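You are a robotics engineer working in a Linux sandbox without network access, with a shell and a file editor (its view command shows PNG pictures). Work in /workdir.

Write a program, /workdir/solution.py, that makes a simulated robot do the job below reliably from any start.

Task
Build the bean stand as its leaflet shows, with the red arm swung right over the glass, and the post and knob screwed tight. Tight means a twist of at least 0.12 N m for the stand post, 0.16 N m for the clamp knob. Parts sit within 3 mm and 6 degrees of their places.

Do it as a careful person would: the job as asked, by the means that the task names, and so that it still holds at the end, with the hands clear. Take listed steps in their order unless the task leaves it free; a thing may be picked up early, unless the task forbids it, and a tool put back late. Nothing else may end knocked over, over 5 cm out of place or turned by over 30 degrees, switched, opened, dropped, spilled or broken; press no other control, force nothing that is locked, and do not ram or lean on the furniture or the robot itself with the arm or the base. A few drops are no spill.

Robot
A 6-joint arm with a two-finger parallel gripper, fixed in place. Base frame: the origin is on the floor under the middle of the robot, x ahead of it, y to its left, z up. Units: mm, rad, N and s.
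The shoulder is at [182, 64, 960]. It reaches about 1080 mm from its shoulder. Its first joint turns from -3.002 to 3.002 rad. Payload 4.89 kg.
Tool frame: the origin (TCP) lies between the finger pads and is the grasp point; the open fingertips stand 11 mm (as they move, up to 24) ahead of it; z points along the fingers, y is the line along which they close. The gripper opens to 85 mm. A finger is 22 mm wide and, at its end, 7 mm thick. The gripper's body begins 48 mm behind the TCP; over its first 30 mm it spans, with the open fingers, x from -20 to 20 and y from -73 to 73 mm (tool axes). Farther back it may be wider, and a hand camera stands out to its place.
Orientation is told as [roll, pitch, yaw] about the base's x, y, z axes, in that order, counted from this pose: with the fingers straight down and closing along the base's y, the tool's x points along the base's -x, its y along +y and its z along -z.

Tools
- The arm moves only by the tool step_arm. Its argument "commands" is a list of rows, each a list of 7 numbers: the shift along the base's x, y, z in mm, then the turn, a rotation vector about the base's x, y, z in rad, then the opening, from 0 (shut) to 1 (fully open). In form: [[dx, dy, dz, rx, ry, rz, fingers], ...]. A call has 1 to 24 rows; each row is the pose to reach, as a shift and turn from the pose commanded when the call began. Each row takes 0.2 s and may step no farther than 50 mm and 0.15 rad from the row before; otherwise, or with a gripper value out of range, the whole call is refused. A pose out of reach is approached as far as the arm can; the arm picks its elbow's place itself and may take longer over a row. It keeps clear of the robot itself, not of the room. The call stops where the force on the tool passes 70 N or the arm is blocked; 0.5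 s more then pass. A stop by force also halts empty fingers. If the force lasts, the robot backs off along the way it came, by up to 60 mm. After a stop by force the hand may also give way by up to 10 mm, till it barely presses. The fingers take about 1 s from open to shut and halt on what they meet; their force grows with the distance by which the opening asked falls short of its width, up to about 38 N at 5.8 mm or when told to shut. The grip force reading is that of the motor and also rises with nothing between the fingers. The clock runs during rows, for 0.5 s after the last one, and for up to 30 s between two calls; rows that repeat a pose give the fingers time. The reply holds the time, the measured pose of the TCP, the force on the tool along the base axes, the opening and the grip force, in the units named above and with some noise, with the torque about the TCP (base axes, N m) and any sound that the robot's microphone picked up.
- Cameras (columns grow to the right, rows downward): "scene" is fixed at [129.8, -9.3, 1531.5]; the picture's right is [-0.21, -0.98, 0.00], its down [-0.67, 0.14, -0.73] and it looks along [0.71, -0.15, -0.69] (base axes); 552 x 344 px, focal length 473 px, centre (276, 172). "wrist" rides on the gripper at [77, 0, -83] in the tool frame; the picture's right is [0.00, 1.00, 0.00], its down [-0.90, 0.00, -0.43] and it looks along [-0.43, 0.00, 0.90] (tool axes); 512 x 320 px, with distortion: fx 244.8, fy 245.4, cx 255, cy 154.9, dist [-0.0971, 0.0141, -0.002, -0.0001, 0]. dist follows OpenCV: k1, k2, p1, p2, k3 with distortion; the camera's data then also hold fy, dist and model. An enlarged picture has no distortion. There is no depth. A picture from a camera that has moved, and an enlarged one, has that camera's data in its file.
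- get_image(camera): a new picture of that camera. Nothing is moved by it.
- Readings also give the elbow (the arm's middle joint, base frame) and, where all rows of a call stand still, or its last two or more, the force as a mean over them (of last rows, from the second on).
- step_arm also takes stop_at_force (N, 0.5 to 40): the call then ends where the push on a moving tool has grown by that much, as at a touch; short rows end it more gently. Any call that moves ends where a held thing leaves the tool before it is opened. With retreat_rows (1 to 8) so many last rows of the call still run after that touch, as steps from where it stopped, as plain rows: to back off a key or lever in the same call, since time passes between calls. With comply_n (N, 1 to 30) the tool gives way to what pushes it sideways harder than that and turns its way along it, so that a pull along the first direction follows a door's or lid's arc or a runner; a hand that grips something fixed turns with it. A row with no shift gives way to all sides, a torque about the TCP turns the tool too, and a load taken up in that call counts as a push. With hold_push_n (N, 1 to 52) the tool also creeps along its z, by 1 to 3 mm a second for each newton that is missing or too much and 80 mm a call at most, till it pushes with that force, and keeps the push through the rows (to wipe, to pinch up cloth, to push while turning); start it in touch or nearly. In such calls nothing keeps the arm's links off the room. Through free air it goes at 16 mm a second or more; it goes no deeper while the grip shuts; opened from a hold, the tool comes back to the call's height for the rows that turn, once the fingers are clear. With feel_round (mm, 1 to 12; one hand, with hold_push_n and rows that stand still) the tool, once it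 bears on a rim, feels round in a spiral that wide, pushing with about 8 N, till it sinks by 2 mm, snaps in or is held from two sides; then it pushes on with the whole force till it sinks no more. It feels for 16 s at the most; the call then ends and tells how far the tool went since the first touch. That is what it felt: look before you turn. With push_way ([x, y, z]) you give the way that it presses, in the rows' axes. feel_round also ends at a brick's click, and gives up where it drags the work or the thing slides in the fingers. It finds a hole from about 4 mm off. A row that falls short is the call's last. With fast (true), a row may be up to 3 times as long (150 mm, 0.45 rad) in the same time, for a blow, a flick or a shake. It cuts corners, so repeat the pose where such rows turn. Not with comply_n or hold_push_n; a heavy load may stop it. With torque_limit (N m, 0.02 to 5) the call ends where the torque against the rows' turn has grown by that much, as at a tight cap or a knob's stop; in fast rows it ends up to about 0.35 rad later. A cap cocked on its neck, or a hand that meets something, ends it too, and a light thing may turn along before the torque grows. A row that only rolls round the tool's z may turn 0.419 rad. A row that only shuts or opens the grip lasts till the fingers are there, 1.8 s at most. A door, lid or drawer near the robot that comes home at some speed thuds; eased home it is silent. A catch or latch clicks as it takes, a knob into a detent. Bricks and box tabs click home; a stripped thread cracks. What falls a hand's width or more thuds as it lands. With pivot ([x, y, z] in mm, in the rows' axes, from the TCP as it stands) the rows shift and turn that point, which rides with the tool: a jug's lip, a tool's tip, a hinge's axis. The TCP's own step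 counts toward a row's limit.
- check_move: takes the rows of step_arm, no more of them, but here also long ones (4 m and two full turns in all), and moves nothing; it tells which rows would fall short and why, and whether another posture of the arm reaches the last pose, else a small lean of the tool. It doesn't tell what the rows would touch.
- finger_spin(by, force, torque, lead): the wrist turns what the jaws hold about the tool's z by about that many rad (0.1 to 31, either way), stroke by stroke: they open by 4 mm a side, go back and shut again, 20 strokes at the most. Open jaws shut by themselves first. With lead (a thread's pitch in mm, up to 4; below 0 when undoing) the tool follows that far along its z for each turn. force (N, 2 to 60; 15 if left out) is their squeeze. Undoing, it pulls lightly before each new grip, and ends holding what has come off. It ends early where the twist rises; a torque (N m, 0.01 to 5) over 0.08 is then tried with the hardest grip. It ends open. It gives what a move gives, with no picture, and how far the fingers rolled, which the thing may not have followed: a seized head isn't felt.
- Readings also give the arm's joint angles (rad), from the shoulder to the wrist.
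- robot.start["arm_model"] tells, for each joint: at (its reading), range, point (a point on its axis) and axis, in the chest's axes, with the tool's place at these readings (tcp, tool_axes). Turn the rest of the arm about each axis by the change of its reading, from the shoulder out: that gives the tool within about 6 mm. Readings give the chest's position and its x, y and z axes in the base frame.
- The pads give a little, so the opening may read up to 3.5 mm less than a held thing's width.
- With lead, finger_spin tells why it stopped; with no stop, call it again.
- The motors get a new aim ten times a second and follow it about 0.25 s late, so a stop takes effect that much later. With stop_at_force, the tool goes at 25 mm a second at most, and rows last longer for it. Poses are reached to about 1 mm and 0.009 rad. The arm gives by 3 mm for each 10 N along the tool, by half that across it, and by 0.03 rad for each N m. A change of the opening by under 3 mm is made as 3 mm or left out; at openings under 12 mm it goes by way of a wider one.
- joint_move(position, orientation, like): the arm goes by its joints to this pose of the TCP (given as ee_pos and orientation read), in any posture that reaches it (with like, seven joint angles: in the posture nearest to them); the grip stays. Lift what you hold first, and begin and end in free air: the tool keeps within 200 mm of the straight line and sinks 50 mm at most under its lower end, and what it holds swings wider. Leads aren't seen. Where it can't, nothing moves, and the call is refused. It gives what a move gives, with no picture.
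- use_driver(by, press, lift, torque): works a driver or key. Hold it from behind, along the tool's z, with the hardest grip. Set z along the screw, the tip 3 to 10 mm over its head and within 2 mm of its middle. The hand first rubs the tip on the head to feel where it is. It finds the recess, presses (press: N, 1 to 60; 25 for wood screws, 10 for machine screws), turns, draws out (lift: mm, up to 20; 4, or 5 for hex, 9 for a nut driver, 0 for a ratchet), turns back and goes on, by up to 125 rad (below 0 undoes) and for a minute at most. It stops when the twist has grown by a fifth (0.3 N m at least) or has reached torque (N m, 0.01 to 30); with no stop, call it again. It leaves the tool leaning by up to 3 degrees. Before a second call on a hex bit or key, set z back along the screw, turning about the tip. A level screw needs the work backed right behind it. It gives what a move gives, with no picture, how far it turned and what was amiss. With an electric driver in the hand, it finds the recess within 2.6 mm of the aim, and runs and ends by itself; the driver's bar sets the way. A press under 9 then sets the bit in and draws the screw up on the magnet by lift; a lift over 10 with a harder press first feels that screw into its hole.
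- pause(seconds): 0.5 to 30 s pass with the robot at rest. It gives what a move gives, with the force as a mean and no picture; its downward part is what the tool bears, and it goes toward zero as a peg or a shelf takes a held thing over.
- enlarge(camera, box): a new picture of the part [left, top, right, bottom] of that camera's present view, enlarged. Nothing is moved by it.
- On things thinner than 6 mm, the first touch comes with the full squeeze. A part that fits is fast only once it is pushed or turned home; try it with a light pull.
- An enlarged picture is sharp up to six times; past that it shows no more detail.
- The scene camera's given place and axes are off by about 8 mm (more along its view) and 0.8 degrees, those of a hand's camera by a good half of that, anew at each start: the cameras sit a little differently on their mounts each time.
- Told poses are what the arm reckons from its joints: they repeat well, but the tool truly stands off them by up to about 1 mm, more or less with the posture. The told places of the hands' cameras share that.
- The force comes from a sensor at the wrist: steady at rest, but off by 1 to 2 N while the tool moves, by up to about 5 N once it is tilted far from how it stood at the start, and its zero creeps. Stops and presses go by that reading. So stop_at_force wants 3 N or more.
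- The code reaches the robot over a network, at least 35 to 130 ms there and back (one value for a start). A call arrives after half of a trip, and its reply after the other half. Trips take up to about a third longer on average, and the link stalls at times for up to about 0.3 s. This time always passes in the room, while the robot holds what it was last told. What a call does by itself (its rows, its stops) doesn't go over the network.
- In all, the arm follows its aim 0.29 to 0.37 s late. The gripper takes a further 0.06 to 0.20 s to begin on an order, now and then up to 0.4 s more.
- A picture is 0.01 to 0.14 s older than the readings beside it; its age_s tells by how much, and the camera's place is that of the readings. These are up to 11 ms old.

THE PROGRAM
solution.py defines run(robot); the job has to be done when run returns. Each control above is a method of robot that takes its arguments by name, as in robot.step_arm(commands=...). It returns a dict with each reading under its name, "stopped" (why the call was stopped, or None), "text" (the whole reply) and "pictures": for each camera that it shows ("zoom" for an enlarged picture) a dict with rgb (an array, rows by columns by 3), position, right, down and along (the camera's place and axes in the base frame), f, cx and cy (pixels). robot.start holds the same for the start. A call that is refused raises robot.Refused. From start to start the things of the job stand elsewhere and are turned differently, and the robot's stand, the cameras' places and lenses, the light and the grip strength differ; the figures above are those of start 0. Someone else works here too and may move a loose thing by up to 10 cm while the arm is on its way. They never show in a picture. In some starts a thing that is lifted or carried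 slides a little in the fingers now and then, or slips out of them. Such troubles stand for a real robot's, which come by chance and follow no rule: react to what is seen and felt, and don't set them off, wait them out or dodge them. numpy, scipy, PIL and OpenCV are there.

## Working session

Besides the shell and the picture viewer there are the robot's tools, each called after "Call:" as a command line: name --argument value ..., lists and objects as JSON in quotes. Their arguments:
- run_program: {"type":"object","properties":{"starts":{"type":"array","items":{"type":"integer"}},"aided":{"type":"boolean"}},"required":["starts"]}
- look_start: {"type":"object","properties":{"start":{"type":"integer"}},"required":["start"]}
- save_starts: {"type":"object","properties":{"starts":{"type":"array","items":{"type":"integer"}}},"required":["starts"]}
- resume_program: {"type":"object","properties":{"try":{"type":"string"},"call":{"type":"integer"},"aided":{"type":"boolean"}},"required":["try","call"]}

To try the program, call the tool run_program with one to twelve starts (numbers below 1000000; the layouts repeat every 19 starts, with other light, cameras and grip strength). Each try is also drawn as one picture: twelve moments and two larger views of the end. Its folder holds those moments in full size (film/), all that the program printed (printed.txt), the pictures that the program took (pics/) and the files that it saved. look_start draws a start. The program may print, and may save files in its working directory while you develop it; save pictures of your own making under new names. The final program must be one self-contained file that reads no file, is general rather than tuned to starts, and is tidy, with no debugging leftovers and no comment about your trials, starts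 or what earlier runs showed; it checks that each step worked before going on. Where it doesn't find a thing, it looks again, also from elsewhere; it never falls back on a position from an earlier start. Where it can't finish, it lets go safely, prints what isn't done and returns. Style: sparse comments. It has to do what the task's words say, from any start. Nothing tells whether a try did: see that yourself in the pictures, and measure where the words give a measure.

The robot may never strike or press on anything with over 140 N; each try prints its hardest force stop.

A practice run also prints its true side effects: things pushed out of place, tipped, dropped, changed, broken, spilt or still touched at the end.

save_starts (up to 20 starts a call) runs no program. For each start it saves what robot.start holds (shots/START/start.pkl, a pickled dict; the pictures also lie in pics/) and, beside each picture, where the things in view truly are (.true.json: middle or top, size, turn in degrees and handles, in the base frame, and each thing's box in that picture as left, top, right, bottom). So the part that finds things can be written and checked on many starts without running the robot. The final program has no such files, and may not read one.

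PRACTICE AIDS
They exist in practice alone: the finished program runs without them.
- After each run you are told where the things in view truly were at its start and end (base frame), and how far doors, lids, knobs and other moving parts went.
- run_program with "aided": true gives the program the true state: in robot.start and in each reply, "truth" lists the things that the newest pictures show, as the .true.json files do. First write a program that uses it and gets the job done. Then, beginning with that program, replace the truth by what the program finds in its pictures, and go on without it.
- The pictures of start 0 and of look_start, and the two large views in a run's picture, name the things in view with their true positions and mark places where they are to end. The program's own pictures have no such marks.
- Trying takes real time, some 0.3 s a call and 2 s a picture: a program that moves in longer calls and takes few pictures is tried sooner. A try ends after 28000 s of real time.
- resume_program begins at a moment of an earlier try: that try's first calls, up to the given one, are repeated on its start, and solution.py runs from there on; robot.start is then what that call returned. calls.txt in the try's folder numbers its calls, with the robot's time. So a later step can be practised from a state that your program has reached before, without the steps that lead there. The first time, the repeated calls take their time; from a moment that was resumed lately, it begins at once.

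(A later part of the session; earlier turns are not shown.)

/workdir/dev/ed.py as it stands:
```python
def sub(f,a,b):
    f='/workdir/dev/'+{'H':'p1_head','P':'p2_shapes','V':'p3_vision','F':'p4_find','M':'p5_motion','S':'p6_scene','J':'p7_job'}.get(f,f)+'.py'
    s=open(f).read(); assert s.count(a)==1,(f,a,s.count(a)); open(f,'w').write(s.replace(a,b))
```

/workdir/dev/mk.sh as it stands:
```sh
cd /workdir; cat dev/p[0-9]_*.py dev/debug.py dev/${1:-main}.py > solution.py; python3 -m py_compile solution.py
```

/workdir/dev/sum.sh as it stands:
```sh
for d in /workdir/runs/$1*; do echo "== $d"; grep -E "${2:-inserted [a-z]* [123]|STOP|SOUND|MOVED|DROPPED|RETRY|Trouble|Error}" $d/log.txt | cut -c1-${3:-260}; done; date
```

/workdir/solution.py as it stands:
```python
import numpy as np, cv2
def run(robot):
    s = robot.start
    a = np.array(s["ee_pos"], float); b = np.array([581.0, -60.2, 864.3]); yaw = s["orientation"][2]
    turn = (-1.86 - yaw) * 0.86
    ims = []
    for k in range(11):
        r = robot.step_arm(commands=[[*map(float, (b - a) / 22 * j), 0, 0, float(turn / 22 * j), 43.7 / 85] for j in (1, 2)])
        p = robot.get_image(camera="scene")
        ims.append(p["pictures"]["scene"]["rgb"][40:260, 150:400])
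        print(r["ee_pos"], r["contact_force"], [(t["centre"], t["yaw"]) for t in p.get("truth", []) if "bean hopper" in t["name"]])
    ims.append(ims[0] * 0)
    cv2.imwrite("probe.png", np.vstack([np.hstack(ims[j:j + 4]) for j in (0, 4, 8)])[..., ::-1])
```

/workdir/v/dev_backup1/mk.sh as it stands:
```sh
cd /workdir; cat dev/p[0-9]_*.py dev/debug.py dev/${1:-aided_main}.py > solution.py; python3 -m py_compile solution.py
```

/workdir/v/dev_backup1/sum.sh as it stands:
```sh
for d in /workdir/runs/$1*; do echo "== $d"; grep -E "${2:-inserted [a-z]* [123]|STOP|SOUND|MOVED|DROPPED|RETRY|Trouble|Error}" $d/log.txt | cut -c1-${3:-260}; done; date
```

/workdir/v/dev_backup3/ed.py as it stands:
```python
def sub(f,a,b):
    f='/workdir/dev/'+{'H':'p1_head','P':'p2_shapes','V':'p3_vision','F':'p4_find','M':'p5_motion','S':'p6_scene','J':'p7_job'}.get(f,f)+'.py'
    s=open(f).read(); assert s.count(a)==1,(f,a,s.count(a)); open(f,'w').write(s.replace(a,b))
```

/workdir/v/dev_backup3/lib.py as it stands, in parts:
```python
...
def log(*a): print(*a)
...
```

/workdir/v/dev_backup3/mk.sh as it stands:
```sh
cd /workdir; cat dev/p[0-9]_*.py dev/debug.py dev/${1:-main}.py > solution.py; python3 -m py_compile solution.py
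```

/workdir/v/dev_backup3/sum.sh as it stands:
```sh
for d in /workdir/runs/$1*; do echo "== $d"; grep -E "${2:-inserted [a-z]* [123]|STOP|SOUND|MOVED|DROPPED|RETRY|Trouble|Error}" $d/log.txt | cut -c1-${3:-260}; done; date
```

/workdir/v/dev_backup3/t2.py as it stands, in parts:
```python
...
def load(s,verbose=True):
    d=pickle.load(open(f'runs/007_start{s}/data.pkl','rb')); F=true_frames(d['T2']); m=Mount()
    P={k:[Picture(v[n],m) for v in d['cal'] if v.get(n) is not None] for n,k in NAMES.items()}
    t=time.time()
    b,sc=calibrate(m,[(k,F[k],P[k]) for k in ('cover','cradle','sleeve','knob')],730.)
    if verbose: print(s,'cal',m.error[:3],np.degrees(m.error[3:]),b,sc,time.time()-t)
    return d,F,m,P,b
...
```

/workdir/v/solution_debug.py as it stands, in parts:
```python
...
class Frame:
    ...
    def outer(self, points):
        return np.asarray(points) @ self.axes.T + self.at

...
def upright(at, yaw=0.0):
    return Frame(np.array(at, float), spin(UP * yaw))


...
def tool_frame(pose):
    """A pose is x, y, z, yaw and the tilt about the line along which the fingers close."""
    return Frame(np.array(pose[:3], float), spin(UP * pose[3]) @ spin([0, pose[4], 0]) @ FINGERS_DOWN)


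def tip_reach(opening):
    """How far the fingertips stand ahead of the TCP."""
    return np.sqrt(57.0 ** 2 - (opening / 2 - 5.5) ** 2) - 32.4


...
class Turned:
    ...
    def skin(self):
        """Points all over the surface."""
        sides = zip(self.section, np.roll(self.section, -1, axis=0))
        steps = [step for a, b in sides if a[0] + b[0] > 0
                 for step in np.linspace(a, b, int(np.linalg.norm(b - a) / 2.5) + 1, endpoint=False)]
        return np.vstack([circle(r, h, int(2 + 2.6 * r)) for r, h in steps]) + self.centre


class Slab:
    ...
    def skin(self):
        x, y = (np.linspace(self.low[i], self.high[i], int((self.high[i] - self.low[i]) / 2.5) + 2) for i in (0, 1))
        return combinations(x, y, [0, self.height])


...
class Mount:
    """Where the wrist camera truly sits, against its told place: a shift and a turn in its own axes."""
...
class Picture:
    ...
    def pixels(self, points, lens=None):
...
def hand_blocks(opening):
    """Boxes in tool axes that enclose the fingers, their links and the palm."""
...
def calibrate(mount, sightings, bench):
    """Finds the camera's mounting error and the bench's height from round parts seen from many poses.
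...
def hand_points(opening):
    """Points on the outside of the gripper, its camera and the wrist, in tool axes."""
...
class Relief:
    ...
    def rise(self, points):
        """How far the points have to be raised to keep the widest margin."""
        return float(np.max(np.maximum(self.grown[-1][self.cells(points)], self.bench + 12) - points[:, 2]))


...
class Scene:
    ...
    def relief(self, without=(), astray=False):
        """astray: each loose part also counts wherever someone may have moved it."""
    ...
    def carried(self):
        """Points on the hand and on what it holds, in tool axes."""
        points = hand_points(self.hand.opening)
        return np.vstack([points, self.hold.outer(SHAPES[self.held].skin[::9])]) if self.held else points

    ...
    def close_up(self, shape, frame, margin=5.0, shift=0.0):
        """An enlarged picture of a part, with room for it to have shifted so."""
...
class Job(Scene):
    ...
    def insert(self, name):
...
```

Call:
resume_program --try "033_start60" --call 207 --aided true

```text
start 60: the program ran to its end; ended at 433 s after 22 calls; force stops 0; side effects: none; picture: runs/039_start60/film.png
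truly, at the start (base frame, mm): stand base middle [770.0, 41.0, 741.0], turned -36.0 degrees; glass cradle middle [894.0, -58.0, 742.0], turned 134.0 degrees; measuring glass middle [904.0, -204.0, 763.0], turned -97.0 degrees; spacer sleeve middle [559.0, -82.0, 745.0], turned -108.0 degrees; swing arm middle [692.0, -104.0, 741.0], turned 57.0 degrees; bean hopper middle [642.0, -24.0, 772.0], turned 124.0 degrees; stopper rod middle [578.0, 69.0, 806.0], turned -45.0 degrees; hopper cover middle [769.0, -267.0, 742.0], turned 42.0 degrees; stand post middle [537.0, 28.0, 800.0], turned -45.0 degrees; clamp knob middle [619.0, -199.0, 741.0], turned -161.0 degrees; green bulb adapter middle [443.0, 158.0, 777.0], turned -45.0 degrees; blue bulb adapter middle [387.0, 101.0, 777.0], turned -45.0 degrees; blue bulb middle [383.0, 218.0, 772.0], turned -45.0 degrees; red bulb middle [326.0, 162.0, 772.0], turned -45.0 degrees; yellow bulb adapter middle [322.0, 279.0, 777.0], turned -45.0 degrees; dome night light middle [265.0, 223.0, 773.0], turned -45.0 degrees
truly, at the end (base frame, mm): stand base middle [770.0, 41.0, 741.0], turned -36.0 degrees; glass cradle middle [807.0, 14.0, 756.0], turned 145.0 degrees; measuring glass middle [806.0, 15.0, 781.0], turned -86.0 degrees; spacer sleeve middle [559.0, -82.0, 745.0], turned -108.0 degrees; swing arm middle [692.0, -104.0, 741.0], turned 57.0 degrees; bean hopper middle [646.0, 48.0, 754.0], turned 128.0 degrees; stopper rod middle [578.0, 69.0, 806.0], turned -45.0 degrees; hopper cover middle [769.0, -267.0, 742.0], turned 42.0 degrees; stand post middle [726.0, 73.0, 810.0], turned -84.0 degrees; clamp knob middle [619.0, -199.0, 741.0], turned -161.0 degrees; blue bulb adapter middle [387.0, 101.0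, 777.0], turned -45.0 degrees; red bulb middle [326.0, 162.0, 772.0], turned -45.0 degrees; bean stand leaflet middle [926.0, 134.0, 863.0], turned -45.0 degrees; dome night light middle [265.0, 223.0, 773.0], turned -45.0 degrees; lens box middle [951.0, -279.0, 739.0], turned 43.0 degrees
[712.3, 60.5, 924.6] [1.4, 0.0, 0.1] [([642.0, -24.0, 772.0], 124.0)]
[699.0, 48.7, 918.5] [1.9, 0.4, 0.1] [([642.0, -24.0, 772.0], 124.0)]
[685.7, 37.0, 912.9] [1.1, -0.3, -0.1] [([642.0, -24.0, 772.0], 124.0)]
[672.7, 24.4, 907.0] [1.1, 0.0, 0.0] [([642.0, -24.0, 772.0], 124.0)]
[659.7, 12.5, 900.9] [0.8, -0.7, 0.0] [([642.0, -24.0, 772.0], 124.0)]
[646.9, 0.3, 894.7] [1.4, -0.4, -0.1] [([642.0, -24.0, 772.0], 124.0)]
[633.3, -11.3, 889.2] [1.4, -0.3, -0.4] [([642.0, -24.0, 772.0], 124.0)]
[619.7, -23.7, 883.1] [1.2, 0.2, 0.0] [([642.0, -24.0, 772.0], 124.0)]
[606.8, -36.3, 877.0] [0.8, -0.3, -0.4] [([642.0, -24.0, 772.0], 124.0)]
[593.9, -48.2, 870.7] [2.1, 0.3, -0.4] [([646.0, 48.0, 754.0], 129.0)]
[579.8, -59.9, 864.7] [1.0, 0.0, -0.4] [([646.0, 48.0, 754.0], 128.0)]
```

View /workdir/runs/039_start60/probe.png

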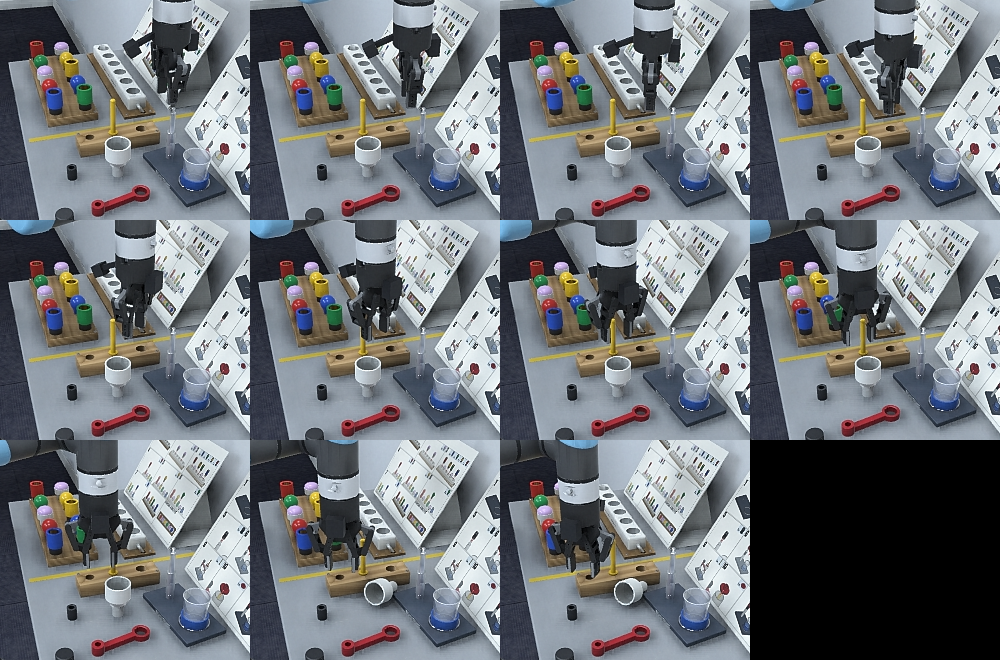

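```bash
cd /workdir && cp v/solution_debug.py solution.py; sed -n 1,62p runs/033_start60/texts.txt | cut -c1-150 | tail -36; ls runs/033_start60/pics | grep zoom.png | head -30 | tr '\n' ' '; python3 - <<'E'
import cv2,numpy as np,glob
f=sorted(glob.glob('/workdir/runs/033_start60/pics/*_zoom.png'))[:16]
ims=[cv2.resize(cv2.imread(x),(320,200)) for x in f]
cv2.imwrite('/workdir/v/a.png',np.vstack([np.hstack(ims[j:j+4]) for j in range(0,16,4)]))
E
```

```text
27 enlarge None None None None {'camera': 'wrist', 'box': [191, 117, 317, 196]} []
28 enlarge None None None None {'camera': 'wrist', 'box': [361, 115, 496, 199]} []
29 step_arm 48.8 [681.1, -218.1, 873.5] [0.3, -1.3, -1.3] 85.1 {} []
30 enlarge None None None None {'camera': 'wrist', 'box': [183, 114, 326, 203]} []
31 step_arm 52.9 [763.3, -242.6, 867.5] [0.9, -0.2, -0.3] 85.1 {} []
32 enlarge None None None None {'camera': 'wrist', 'box': [165, 101, 344, 213]} []
33 enlarge None None None None {'camera': 'wrist', 'box': [12, 119, 161, 213]} []
34 step_arm 55.6 [737.8, -293.6, 964.9] [-0.3, -0.7, 0.3] 85.1 {} []
35 enlarge None None None None {'camera': 'wrist', 'box': [188, 113, 319, 194]} []
36 enlarge None None None None {'camera': 'wrist', 'box': [14, 74, 109, 133]} []
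37 step_arm 60.0 [782.7, -280.2, 864.4] [2.2, 0.5, 1.4] 85.1 {} []
38 enlarge None None None None {'camera': 'wrist', 'box': [161, 95, 349, 212]} []
39 step_arm 62.7 [756.6, -264.0, 813.2] [0.7, -0.3, 0.2] 85.1 {} []
40 enlarge None None None None {'camera': 'wrist', 'box': [132, 81, 377, 233]} []
41 step_arm 67.0 [716.1, -315.2, 957.7] [0.9, -0.1, -0.7] 85.1 {} []
42 enlarge None None None None {'camera': 'wrist', 'box': [192, 118, 318, 196]} []
43 enlarge None None None None {'camera': 'wrist', 'box': [322, 102, 434, 172]} []
44 step_arm 69.7 [773.2, -233.8, 864.7] [2.4, -0.4, -0.3] 85.1 {} []
45 enlarge None None None None {'camera': 'wrist', 'box': [161, 95, 348, 212]} []
46 enlarge None None None None {'camera': 'wrist', 'box': [348, 74, 498, 168]} []
47 step_arm 73.8 [767.3, -279.1, 866.9] [1.2, -0.3, 0.1] 85.1 {} []
48 enlarge None None None None {'camera': 'wrist', 'box': [165, 102, 345, 214]} []
49 step_arm 76.4 [730.8, -235.2, 964.3] [0.0, -2.0, -2.3] 85.1 {} []
50 enlarge None None None None {'camera': 'wrist', 'box': [189, 113, 320, 195]} []
51 step_arm 79.3 [730.8, -235.3, 1080.1] [0.8, -1.8, -1.7] 85.1 {} []
52 step_arm 84.4 [474.9, -194.4, 1079.6] [1.2, -0.4, 0.7] 85.1 {} []
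53 step_arm 85.8 [457.5, -191.5, 1080.0] [1.6, -0.4, -0.8] 85.1 {} []
54 get_image None None None None {'camera': 'wrist'} []
55 step_arm 87.7 [489.7, -97.9, 1080.5] [0.8, -0.5, 0.0] 85.1 {} []
56 get_image None None None None {'camera': 'wrist'} []
57 step_arm 89.5 [500.5, 0.6, 1080.0] [0.8, -0.2, 0.2] 85.1 {} []
58 get_image None None None None {'camera': 'wrist'} []
59 step_arm 91.4 [489.0, 98.4, 1080.2] [0.5, -0.6, -0.2] 85.1 {} []
60 get_image None None None None {'camera': 'wrist'} []
61 step_arm 93.3 [456.5, 191.5, 1080.3] [0.8, -1.0, -0.3] 85.1 {} []
62 get_image None None None None {'camera': 'wrist'} []
032_zoom.png 033_zoom.png 035_zoom.png 038_zoom.png 039_zoom.png 041_zoom.png 042_zoom.png 045_zoom.png 047_zoom.png 050_zoom.png 051_zoom.png 053_zoom.png 054_zoom.png 057_zoom.png 059_zoom.png 094_zoom.png 095_zoom.png 097_zoom.png 101_zoom.png 102_zoom.png 104_zoom.png 105_zoom.png 107_zoom.png 110_zoom.png 113_zoom.png 114_zoom.png 118_zoom.png 119_zoom.png 121_zoom.png 123_zoom.png 
```

View /workdir/v/a.png

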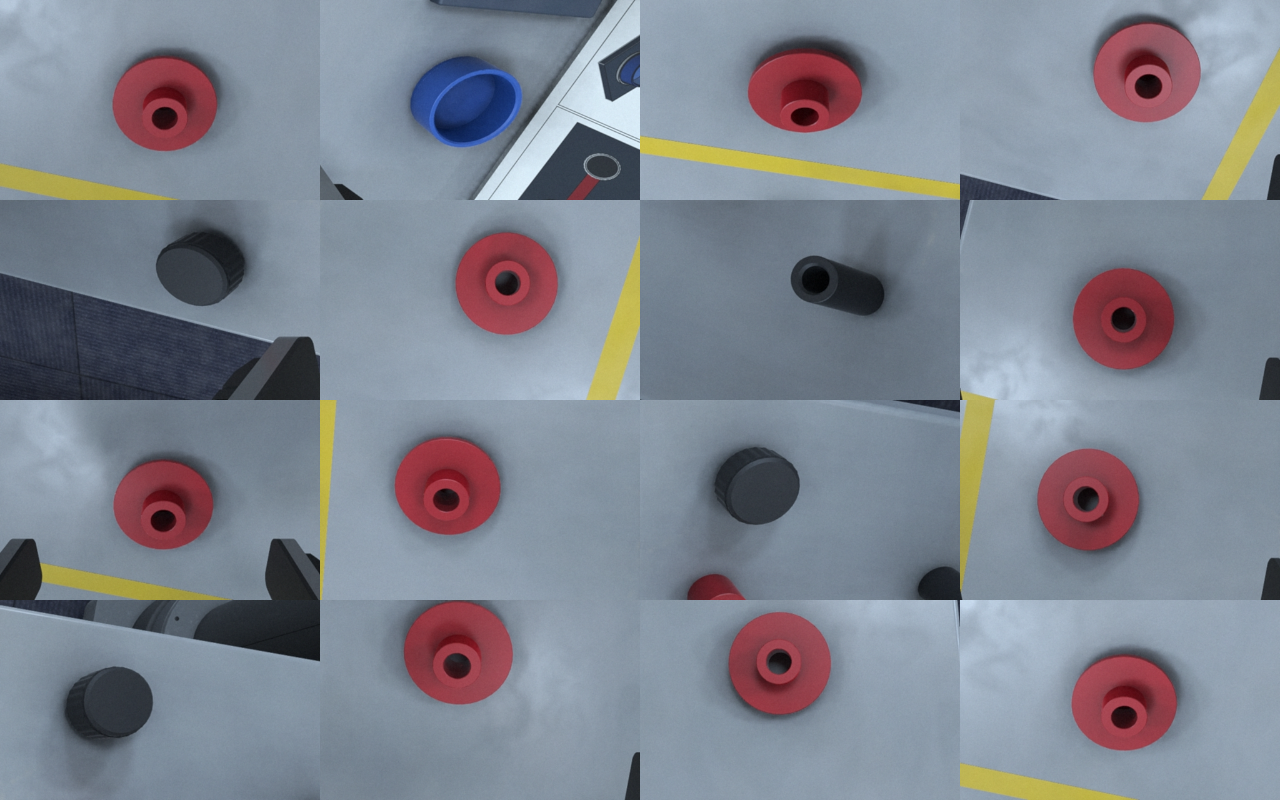

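```bash
cd /workdir && python3 - <<'E'
import sys; sys.path.insert(0,'dev')
from ed import sub
sub('V','''    for slide, reaches in ((20.0, (1.5, 0.8)), (2.0, (0.8, 0.5))):''','''    for slide, reaches in ((36.0, (2.5, 1.5, 0.8)), (12.0, (1.5, 0.8)), (2.0, (0.8, 0.5))):''')
sub('S','''self.close_up(SHAPES[name], self.frames[name], 22))''','''self.close_up(SHAPES[name], self.frames[name], 28))''')
E
cat > dev/t25.py <<'E'
exec(open('/workdir/dev/lib.py').read())
rng=np.random.default_rng(0)
for run in sys.argv[1:]:
    L=open(f'/workdir/runs/{run}/log.txt').read().splitlines()
    bench=float(L[0].split()[1]); fr={}
    for l in L[1:9]:
        m=re.match(r'\s+find (\w+) \[.*\] \[(.*)\]',l)
        if m and m[1] in ('cover','cradle','knob','sleeve'): fr[m[1]]=np.array(m[2].split(),float)
    print(run,[l for l in L if l.startswith('calib')])
    files=sorted(glob.glob(f'/workdir/runs/{run}/pics/*_zoom.json')+glob.glob(f'/workdir/runs/{run}/pics/*_wrist.json'))
    i=[k for k,f in enumerate(files) if 'zoom' in f][0]; Z=[]
    while 'zoom' in files[i]: Z.append(files[i]); i+=1
    for trial in range(3):
        m=Mount(); pics={n:[] for n in fr}
        for f in Z:
            d=json.load(open(f)); d['rgb']=cv2.imread(f[:-4]+'png')[...,::-1]; p=Picture(d,m,hand_blocks(85))
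            n=min(fr,key=lambda n:np.linalg.norm(p.pixels(fr[n]+UP*10)-p.size/2)); pics[n].append(p)
        e=rng.normal(size=3)*5*(trial>0)
        s=[(SHAPES[n],upright(fr[n]+e),pics[n]) for n in fr if len(pics[n])>1]
        t=time.time()
        try: r=calibrate(m,s,bench+e[2])
        except Trouble as x: r=x
        print('  ',e,r,m.error[:3],np.degrees(m.error[3:]),round(time.time()-t,1))
E
python3 dev/t25.py 033_start57 033_start58 033_start59 033_start60
```

```text
033_start57 ['calibrated [-6.9  -0.14 -7.8 ] [-0.54 -0.06  1.11] 731.13 0.14 [10, 3, 3, 2]']
   [ 0. -0.  0.] (np.float64(731.1355414978535), 0.14081119046360485) [-6.9  -0.14 -7.8 ] [-0.54 -0.06  1.1 ] 3.0
   [ 0.52 -2.68  1.81] (np.float64(731.1334932411824), 0.13940342860050445) [-6.9  -0.14 -7.8 ] [-0.54 -0.06  1.1 ] 3.3
   [ 6.52  4.74 -3.52] (np.float64(731.1367129027271), 0.13977141698467) [-6.9  -0.14 -7.81] [-0.54 -0.06  1.1 ] 3.0
033_start58 ['calibrated [-2.87  0.23  4.58] [0.11 0.66 0.13] 731.14 0.13 [5, 10]']
   [-0. -0.  0.] (np.float64(731.1411814716597), 0.12819572190589718) [-2.88  0.23  4.57] [0.11 0.66 0.13] 2.3
   [-11.63  -1.09  -6.23] (np.float64(731.1439272226091), 0.12824125343972123) [-2.88  0.23  4.57] [0.11 0.66 0.13] 2.4
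   [-3.66 -2.72 -1.58] (np.float64(731.1430913143596), 0.12796559484662384) [-2.88  0.23  4.57] [0.11 0.66 0.13] 2.3
033_start59 ['calibrated [0.86 0.93 2.11] [ 0.11 -0.05  0.16] 731.14 0.13 [4, 2, 10]']
   [ 0.  0. -0.] (np.float64(731.1406814493103), 0.13263936022046421) [0.87 0.93 2.12] [ 0.11 -0.05  0.16] 2.6
   [ 6.83 -3.33  1.76] (np.float64(731.139461712457), 0.13228859300771312) [0.87 0.93 2.11] [ 0.11 -0.05  0.16] 2.4
   [ 4.52  0.47 -3.72] (np.float64(731.1408537149669), 0.13296500996421132) [0.86 0.93 2.12] [ 0.11 -0.05  0.16] 2.4
033_start60 ['calibrated [2.73 5.37 2.51] [-0.34  0.01  0.13] 730.71 0.11 [10, 3]']
   [-0. -0.  0.] (np.float64(730.4773585519252), 0.1356082014246073) [3.09 5.53 2.91] [-0.3  -0.05 -0.03] 2.0
   [-5.05 -1.05 -0.8 ] (np.float64(730.4801635984301), 0.13569398601414645) [3.09 5.54 2.9 ] [-0.3  -0.05 -0.03] 2.3
   [2.7  1.07 1.78] (np.float64(730.4809568656569), 0.13537844654621323) [3.09 5.54 2.9 ] [-0.3  -0.05 -0.04] 2.0
```

```bash
cd /workdir && python3 - <<'E'
import glob,re,numpy as np
from collections import defaultdict
for f in sorted(glob.glob('runs/0[0-3]*/log.txt')):
    out=[]
    for l in open(f):
        m=re.match(r'\s+\[(\d+)\] hold (\w+) \[.*?\] ([\d.]+) \[(.*?)\] \[(.*?)\]',l)
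        if m:
            d=np.array(m[4].split(),float); r=np.array(m[5].split(),float)
            if np.linalg.norm(d)>4.5 or np.abs(r).max()>3: out.append(f"{m[1]}:{m[2]} {d.round(0)} {r[1]:.0f}deg")
    if out: print(f[5:17],'; '.join(out))
E
```

```text
022_start24/ 34:arm [0. 0. 6.] 1deg; 59:hopper [-0.  0. 10.] 0deg
023_start22/ 32:arm [2. 0. 4.] -0deg
023_start31/ 4:cradle [2. 0. 4.] 1deg
023_start37/ 33:arm [-3. -1.  4.] -1deg
024_start22/ 32:arm [2. 0. 5.] -0deg
032_start46/ 41:arm [1. 0. 8.] -0deg
032_start49/ 44:post [-3.  0. -3.] -2deg
033_start60/ 16:post [ 3.  1. 29.] 1deg; 32:arm [ 3. -0.  6.] 0deg; 74:cover [-0. -0.  5.] 0deg
```

```bash
cd /workdir && python3 - <<'E'
import sys; sys.path.insert(0,'dev')
from ed import sub
sub('S','''    def carried(self):
        """Points on the hand and on what it holds, in tool axes."""
        points = hand_points(self.hand.opening)
        return np.vstack([points, self.hold.outer(SHAPES[self.held].skin[::9])]) if self.held else points
''','''    def carried(self, slid=False):
        """Points on the hand and on what it holds, in tool axes. slid: also where that may have slid to."""
        points = [hand_points(self.hand.opening)]
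        if self.held:
            part = self.hold.outer(SHAPES[self.held].skin[::9])
            slack = np.clip(tip_reach(self.hand.opening) - part[:, 2].min() - 10, 0, 40)
            points += [part, part + UP * slack] if slid else [part]
        return np.vstack(points)
''')
sub('S','''        smeared, relief, points = self.relief(astray=True), self.relief(), self.carried()
''','''        smeared, relief = self.relief(astray=True), self.relief()
        slid, points = self.carried(slid=True), self.carried()
''')
sub('S','''smeared.rise(tool_frame(pose).outer(points))''','''smeared.rise(tool_frame(pose).outer(slid))''')
E
sh dev/mk.sh
```

```text
(no output)
```

Call:
run_program --starts '[61,62,63,64]'

```text
start 61: the program ran to its end; ended at 1258 s after 601 calls; force stops 0; side effects: none; picture: runs/040_start61/film.png
truly, at the start (base frame, mm): stand base middle [791.0, 67.0, 741.0], turned -38.0 degrees; glass cradle middle [999.0, -140.0, 742.0], turned 173.0 degrees; measuring glass middle [951.0, -38.0, 763.0], turned -58.0 degrees; spacer sleeve middle [734.0, -44.0, 745.0], turned -5.0 degrees; swing arm middle [626.0, 12.0, 741.0], turned -59.0 degrees; bean hopper middle [506.0, 15.0, 772.0], turned 123.0 degrees; stopper rod middle [578.0, 140.0, 806.0], turned -45.0 degrees; hopper cover middle [783.0, -104.0, 742.0], turned 111.0 degrees; stand post middle [537.0, 99.0, 800.0], turned -45.0 degrees; clamp knob middle [687.0, -127.0, 741.0], turned -26.0 degrees; blue bulb middle [383.0, 289.0, 772.0], turned -45.0 degrees; yellow bulb adapter middle [322.0, 350.0, 777.0], turned -45.0 degrees; green bulb adapter middle [443.0, 228.0, 777.0], turned -45.0 degrees; red bulb middle [326.0, 233.0, 772.0], turned -45.0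 degrees; dome night light middle [265.0, 293.0, 773.0], turned -45.0 degrees; blue bulb adapter middle [387.0, 172.0, 777.0], turned -45.0 degrees
truly, at the end (base frame, mm): stand base middle [790.0, 67.0, 741.0], turned -38.0 degrees; glass cradle middle [825.0, 39.0, 756.0], turned 115.0 degrees; measuring glass middle [825.0, 39.0, 781.0], turned -77.0 degrees; spacer sleeve middle [747.0, 100.0, 830.0], turned 67.0 degrees; swing arm middle [788.0, 67.0, 854.0], turned -39.0 degrees; bean hopper middle [825.0, 38.0, 868.0], turned 138.0 degrees; stopper rod middle [825.0, 37.0, 900.0], turned -52.0 degrees; hopper cover middle [826.0, 37.0, 917.0], turned 123.0 degrees; stand post middle [747.0, 100.0, 810.0], turned -60.0 degrees; clamp knob middle [747.0, 100.0, 878.0], turned -19.0 degrees; bean stand leaflet middle [898.0, 228.0, 863.0], turned -45.0 degrees; lens box middle [951.0, -209.0, 739.0], turned 43.0 degrees
truly, parts that move: brown mailer left inner wall turns from 90 (shut) to 0 (open) degrees: 0 at the start, 0 to 0 on the way, 0 at the end; brown mailer left wall top turns from 90 (shut) to 0 (open) degrees: 0 at the start, 0 to 0 on the way, 0 at the end; brown mailer left outer wall turns from 90 (shut) to 0 (open) degrees: -0 at the start, -0 to -0 on the way, -0 at the end; brown mailer left front ear turns from 90 (shut) to 0 (open) degrees: -0 at the start, -0 to -0 on the way, -0 at the end; brown mailer left back ear turns from 90 (shut) to 0 (open) degrees: 0 at the start, 0 to 0 on the way, 0 at the end; brown mailer left lid wing turns from 90 (shut) to 0 (open) degrees: 0 at the start, 0 to 0 on the way, 0 at the end
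Trouble: the part slipped out of the fingers.
Trouble: no way to take the hopper.
Trouble: no way to take the hopper.
The bean stand is built.

start 62: the program ran to its end; ended at 957 s after 460 calls; force stops 0; side effects: none; picture: runs/040_start62/film.png
truly, at the start (base frame, mm): stand base middle [843.0, 71.0, 741.0], turned -45.0 degrees; glass cradle middle [853.0, -135.0, 742.0], turned 78.0 degrees; measuring glass middle [923.0, -64.0, 763.0], turned 12.0 degrees; spacer sleeve middle [690.0, 62.0, 745.0], turned -139.0 degrees; swing arm middle [761.0, -46.0, 741.0], turned 158.0 degrees; bean hopper middle [613.0, 197.0, 772.0], turned 104.0 degrees; stopper rod middle [649.0, 140.0, 806.0], turned -45.0 degrees; hopper cover middle [697.0, -142.0, 742.0], turned -74.0 degrees; stand post middle [608.0, 99.0, 800.0], turned -45.0 degrees; clamp knob middle [631.0, -2.0, 741.0], turned 69.0 degrees; green bulb adapter middle [514.0, 228.0, 777.0], turned -45.0 degrees; blue bulb adapter middle [458.0, 172.0, 777.0], turned -45.0 degrees; blue bulb middle [453.0, 289.0, 772.0], turned -45.0 degrees; red bulb middle [397.0, 233.0, 772.0], turned -45.0 degrees; yellow bulb adapter middle [392.0, 350.0, 777.0], turned -45.0 degrees; dome night light middle [336.0, 293.0, 773.0], turned -45.0 degrees
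truly, at the end (base frame, mm): stand base middle [842.0, 71.0, 741.0], turned -45.0 degrees; glass cradle middle [875.0, 38.0, 756.0], turned 157.0 degrees; measuring glass middle [876.0, 38.0, 781.0], turned 18.0 degrees; spacer sleeve middle [804.0, 110.0, 830.0], turned -121.0 degrees; swing arm middle [841.0, 72.0, 854.0], turned -46.0 degrees; bean hopper middle [874.0, 38.0, 868.0], turned 119.0 degrees; stopper rod middle [875.0, 37.0, 900.0], turned -53.0 degrees; hopper cover middle [875.0, 37.0, 917.0], turned -57.0 degrees; stand post middle [804.0, 110.0, 810.0], turned -65.0 degrees; clamp knob middle [804.0, 110.0, 878.0], turned 103.0 degrees; bean stand leaflet middle [938.0, 228.0, 863.0], turned -43.0 degrees; lens box middle [1022.0, -209.0, 739.0], turned 43.0 degrees
truly, parts that move: brown mailer left inner wall turns from 90 (shut) to 0 (open) degrees: 0 at the start, 0 to 0 on the way, 0 at the end; brown mailer left wall top turns from 90 (shut) to 0 (open) degrees: 0 at the start, 0 to 0 on the way, 0 at the end; brown mailer left front ear turns from 90 (shut) to 0 (open) degrees: -0 at the start, -0 to -0 on the way, -0 at the end; brown mailer left outer wall turns from 90 (shut) to 0 (open) degrees: -0 at the start, -0 to -0 on the way, -0 at the end; brown mailer left back ear turns from 90 (shut) to 0 (open) degrees: 0 at the start, 0 to 0 on the way, 0 at the end
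The bean stand is built.

start 63: the program ran to its end; ended at 898 s after 427 calls; force stops 0; side effects: none; picture: runs/040_start63/film.png
truly, at the start (base frame, mm): stand base middle [842.0, 159.0, 741.0], turned 130.0 degrees; glass cradle middle [936.0, -121.0, 742.0], turned -36.0 degrees; measuring glass middle [925.0, 10.0, 763.0], turned -95.0 degrees; spacer sleeve middle [510.0, 173.0, 745.0], turned 163.0 degrees; swing arm middle [728.0, 90.0, 741.0], turned -38.0 degrees; bean hopper middle [700.0, 262.0, 778.0], turned -45.0 degrees; stopper rod middle [649.0, 211.0, 806.0], turned -45.0 degrees; hopper cover middle [791.0, -56.0, 742.0], turned -44.0 degrees; stand post middle [608.0, 170.0, 800.0], turned -45.0 degrees; clamp knob middle [638.0, 27.0, 741.0], turned -6.0 degrees
truly, at the end (base frame, mm): stand base middle [841.0, 158.0, 741.0], turned 130.0 degrees; glass cradle middle [813.0, 192.0, 756.0], turned 22.0 degrees; measuring glass middle [812.0, 192.0, 781.0], turned -82.0 degrees; spacer sleeve middle [876.0, 116.0, 830.0], turned -168.0 degrees; swing arm middle [842.0, 156.0, 854.0], turned 130.0 degrees; bean hopper middle [812.0, 192.0, 868.0], turned -52.0 degrees; stopper rod middle [811.0, 192.0, 900.0], turned -48.0 degrees; hopper cover middle [811.0, 192.0, 917.0], turned -25.0 degrees; stand post middle [876.0, 116.0, 810.0], turned -65.0 degrees; clamp knob middle [876.0, 116.0, 878.0], turned 12.0 degrees; bean stand leaflet middle [1008.0, 241.0, 863.0], turned -46.0 degrees; green bulb adapter middle [514.0, 299.0, 777.0], turned -45.0 degrees
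truly, parts that move: brown mailer left inner wall turns from 90 (shut) to 0 (open) degrees: 0 at the start, 0 to 0 on the way, 0 at the end; brown mailer left wall top turns from 90 (shut) to 0 (open) degrees: 0 at the start, 0 to 0 on the way, 0 at the end; brown mailer left outer wall turns from 90 (shut) to 0 (open) degrees: -0 at the start, -0 to -0 on the way, -0 at the end; brown mailer left front ear turns from 90 (shut) to 0 (open) degrees: -0 at the start, -0 to -0 on the way, -0 at the end; brown mailer left back ear turns from 90 (shut) to 0 (open) degrees: 0 at the start, 0 to 0 on the way, 0 at the end
The bean stand is built.

start 64: the program ran to its end; ended at 1090 s after 553 calls; force stops 0; side effects: none; picture: runs/040_start64/film.png
truly, at the start (base frame, mm): stand base middle [861.0, 149.0, 741.0], turned -46.0 degrees; glass cradle middle [878.0, -156.0, 742.0], turned 116.0 degrees; measuring glass middle [943.0, -73.0, 763.0], turned 11.0 degrees; spacer sleeve middle [828.0, -97.0, 745.0], turned 45.0 degrees; swing arm middle [767.0, 36.0, 741.0], turned 112.0 degrees; bean hopper middle [575.0, 110.0, 772.0], turned -13.0 degrees; stopper rod middle [684.0, 175.0, 806.0], turned -45.0 degrees; hopper cover middle [1033.0, -10.0, 742.0], turned 100.0 degrees; stand post middle [643.0, 134.0, 800.0], turned -45.0 degrees; clamp knob middle [677.0, -23.0, 741.0], turned 82.0 degrees; blue bulb middle [489.0, 325.0, 772.0], turned -45.0 degrees; green bulb adapter middle [549.0, 264.0, 777.0], turned -45.0 degrees; red bulb middle [432.0, 268.0, 772.0], turned -45.0 degrees; yellow bulb adapter middle [428.0, 385.0, 777.0], turned -45.0 degrees; blue bulb adapter middle [493.0, 207.0, 777.0], turned -45.0 degrees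; dome night light middle [371.0, 329.0, 773.0], turned -45.0 degrees
truly, at the end (base frame, mm): stand base middle [861.0, 149.0, 741.0], turned -46.0 degrees; glass cradle middle [893.0, 117.0, 756.0], turned -158.0 degrees; measuring glass middle [894.0, 117.0, 781.0], turned 28.0 degrees; spacer sleeve middle [823.0, 189.0, 830.0], turned 65.0 degrees; swing arm middle [860.0, 150.0, 854.0], turned -47.0 degrees; bean hopper middle [892.0, 116.0, 868.0], turned -12.0 degrees; stopper rod middle [892.0, 116.0, 900.0], turned -50.0 degrees; hopper cover middle [892.0, 115.0, 917.0], turned 106.0 degrees; stand post middle [823.0, 189.0, 810.0], turned -63.0 degrees; clamp knob middle [823.0, 189.0, 878.0], turned 99.0 degrees; bean stand leaflet middle [1044.0, 217.0, 863.0], turned -47.0 degrees
truly, parts that move: brown mailer left inner wall turns from 90 (shut) to 0 (open) degrees: 0 at the start, 0 to 0 on the way, 0 at the end; brown mailer left wall top turns from 90 (shut) to 0 (open) degrees: 0 at the start, 0 to 0 on the way, 0 at the end; brown mailer left outer wall turns from 90 (shut) to 0 (open) degrees: -0 at the start, -0 to -0 on the way, -0 at the end; brown mailer left back ear turns from 90 (shut) to 0 (open) degrees: 0 at the start, 0 to 0 on the way, 0 at the end; brown mailer left lid wing turns from 90 (shut) to 0 (open) degrees: 0 at the start, 0 to 0 on the way, 0 at the end; brown mailer left front ear turns from 90 (shut) to 0 (open) degrees: -0 at the start, -0 to -0 on the way, -0 at the end
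Trouble: the part slipped out of the fingers.
The bean stand is built.
```

```bash
cd /workdir && sh dev/sum.sh 040 'inserted [a-z]* [123]|STOP|SOUND|RETRY|Error|relocate|set down|inspected|arm off|close ' 250; cat runs/040_start61/printed.txt
```

```text
== /workdir/runs/040_start61
arm off by 3.22 
arm off by 0.46 
arm off by 8.84 
arm off by -0.0 
arm off by 0.53 
STOP 399 step_arm 829.7 [539.6, 17.2, 966.2] stopped in row 9: the held thing left the tool; the commanded pose is now the measured one
SOUND 399 step_arm 829.7 ['heard: thud']
RETRY Dropped('the part slipped out of the fingers') 829.7 [539.6   17.2  966.2   -0.26   0.  ] 
  relocate hopper [(0.13, array([752., 112., 772.]), 90), (0.12, array([606.,  49., 754.]), 73), (0.1, array([836., 215., 754.]), 73), (0.09, array([597.,  53., 758.]), 90), (0.08, array([728., 131., 772.]), 0), (0.07, array([552.,  83., 758.]), 90),
  [61] close hopper [784.86  85.42 770.11] 0.29 0.25 -45.96 89.87
  [62] close hopper [771.26  66.95 763.13] 0.29 0.21 -49.69 89.63
  [63] close hopper [713.6   78.46 735.27] 0.28 0.16 -41.77 71.84
  [64] close hopper [779.99  79.93 774.65] 0.28 0.23 -52.81 90.07
  [65] close hopper [629.63  31.62 755.65] 0.39 0.24 8.92 93.14
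set down rod [ 0.58 -0.88 -0.61] 0.38 [-0.26 -0.  ]
RETRY NoWay('no way to take the hopper') 955.8 [665.4  -21.2  910.6   -0.26  -0.  ] 
  relocate hopper [(0.15, array([604.,  46., 754.]), 73), (0.12, array([750., 109., 772.]), 90), (0.09, array([837., 215., 754.]), 73), (0.08, array([598.,  52., 758.]), 90), (0.08, array([725., 131., 778.]), 0), (0.08, array([ 982., -149.,  754.]), 
  [69] close hopper [626.65  28.36 752.38] 0.39 0.25 11.31 92.8
RETRY NoWay('no way to take the hopper') 1033.0 [604.48  45.74 864.28  -1.36   0.  ] 
  relocate hopper [(0.11, array([606.,  47., 754.]), 73), (0.1, array([835., 215., 754.]), 73), (0.08, array([596.,  53., 758.]), 90), (0.07, array([552.,  83., 758.]), 90), (0.07, array([ 966., -165.,  754.]), 73), (0.06, array([507.,  14., 772.]), 
  [70] close hopper [629.13  31.08 755.27] 0.34 0.26 -15.97 92.29
  [71] close hopper [555.93  78.1  755.65] 0.15 0.15 -112.75 88.09
  [72] close hopper [846.27 264.41 750.34] 0.18 0.2 -105.25 91.08
  [73] close hopper [849.12 202.69 763.13] 0.34 0.19 -14.2 89.9
  [74] close hopper [775.25 220.41 751.21] 0.2 0.16 -85.85 88.3
  [75] close hopper [842.67 255.32 736.67] 0.25 0.16 -77.46 72.5
  relocate hopper [(0.81, array([507.,  14., 772.]), 0), (0.72, array([505.,  14., 778.]), 0), (0.34, array([529., 345., 754.]), 73), (0.3, array([552., 344., 758.]), 90), (0.25, array([456., 435., 758.]), 90), (0.25, array([500., 162., 758.]), 90), 
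  [76] close hopper [507.36  14.83 729.98] 0.87 0.63 239.71 0.0
  [77] close hopper [507.36  14.83 729.98] 0.87 0.63 239.71 0.0
  [78] close hopper [507.36  14.83 729.99] 0.88 0.61 243.67 0.0
inspected 0.96 [100.45  -0.84 175.11] 
== /workdir/runs/040_start62
inserted sleeve 1 [-1.15  0.44 -0.49] [1.5, -0.1, 1.1]
arm off by 3.41 
arm off by 0.45 
arm off by 1.21 
arm off by -0.2 
arm off by 0.26 
inspected 1.43 [101.32   0.55 174.54] 
== /workdir/runs/040_start63
arm off by 1.13 
arm off by -0.3 
arm off by -0.46 
inspected 1.55 [100.05   1.55 175.01] 
== /workdir/runs/040_start64
arm off by 2.74 
arm off by 0.25 
arm off by 2.21 
arm off by 0.28 
arm off by 1.04 
arm off by 0.04 
arm off by 0.44 
STOP 482 step_arm 964.8 [1012.2, -9.4, 1001.4] stopped in row 10: the held thing left the tool; the commanded pose is now the measured one
SOUND 482 step_arm 964.8 ['heard: thud']
RETRY Dropped('the part slipped out of the fingers') 964.8 [1012.2    -9.4  1001.4    -0.15   -0.3 ] 
  relocate cover [(0.57, array([1022.,   -5.,  742.]), 0), (0.46, array([1008.,   -4.,  742.]), 180), (0.25, array([1009.,   -1.,  747.]), 140), (0.41, array([1018.,   -4.,  742.]), 0), (0.41, array([1018.,   -4.,  742.]), 0)] []
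  [81] close cover [1024.47   -3.66  730.32] 0.9 0.65 254.48 0.0
  [82] close cover [1024.47   -3.66  730.32] 0.89 0.69 251.8 0.0
  [83] close cover [1024.47   -3.75  753.86] 0.32 0.38 -24.73 179.61
  [84] close cover [1025.25  -12.73  752.38] 0.23 0.26 -69.33 139.96
  [85] close cover [1026.06    6.44  750.59] 0.19 0.26 -90.74 139.1
  [86] close cover [1020.64  -11.93  752.1 ] 0.2 0.25 -83.4 139.86
inspected 1.33 [101.26  -0.42 175.02] 
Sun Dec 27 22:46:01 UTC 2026
Trouble: the part slipped out of the fingers.
Trouble: no way to take the hopper.
Trouble: no way to take the hopper.
The bean stand is built.
```

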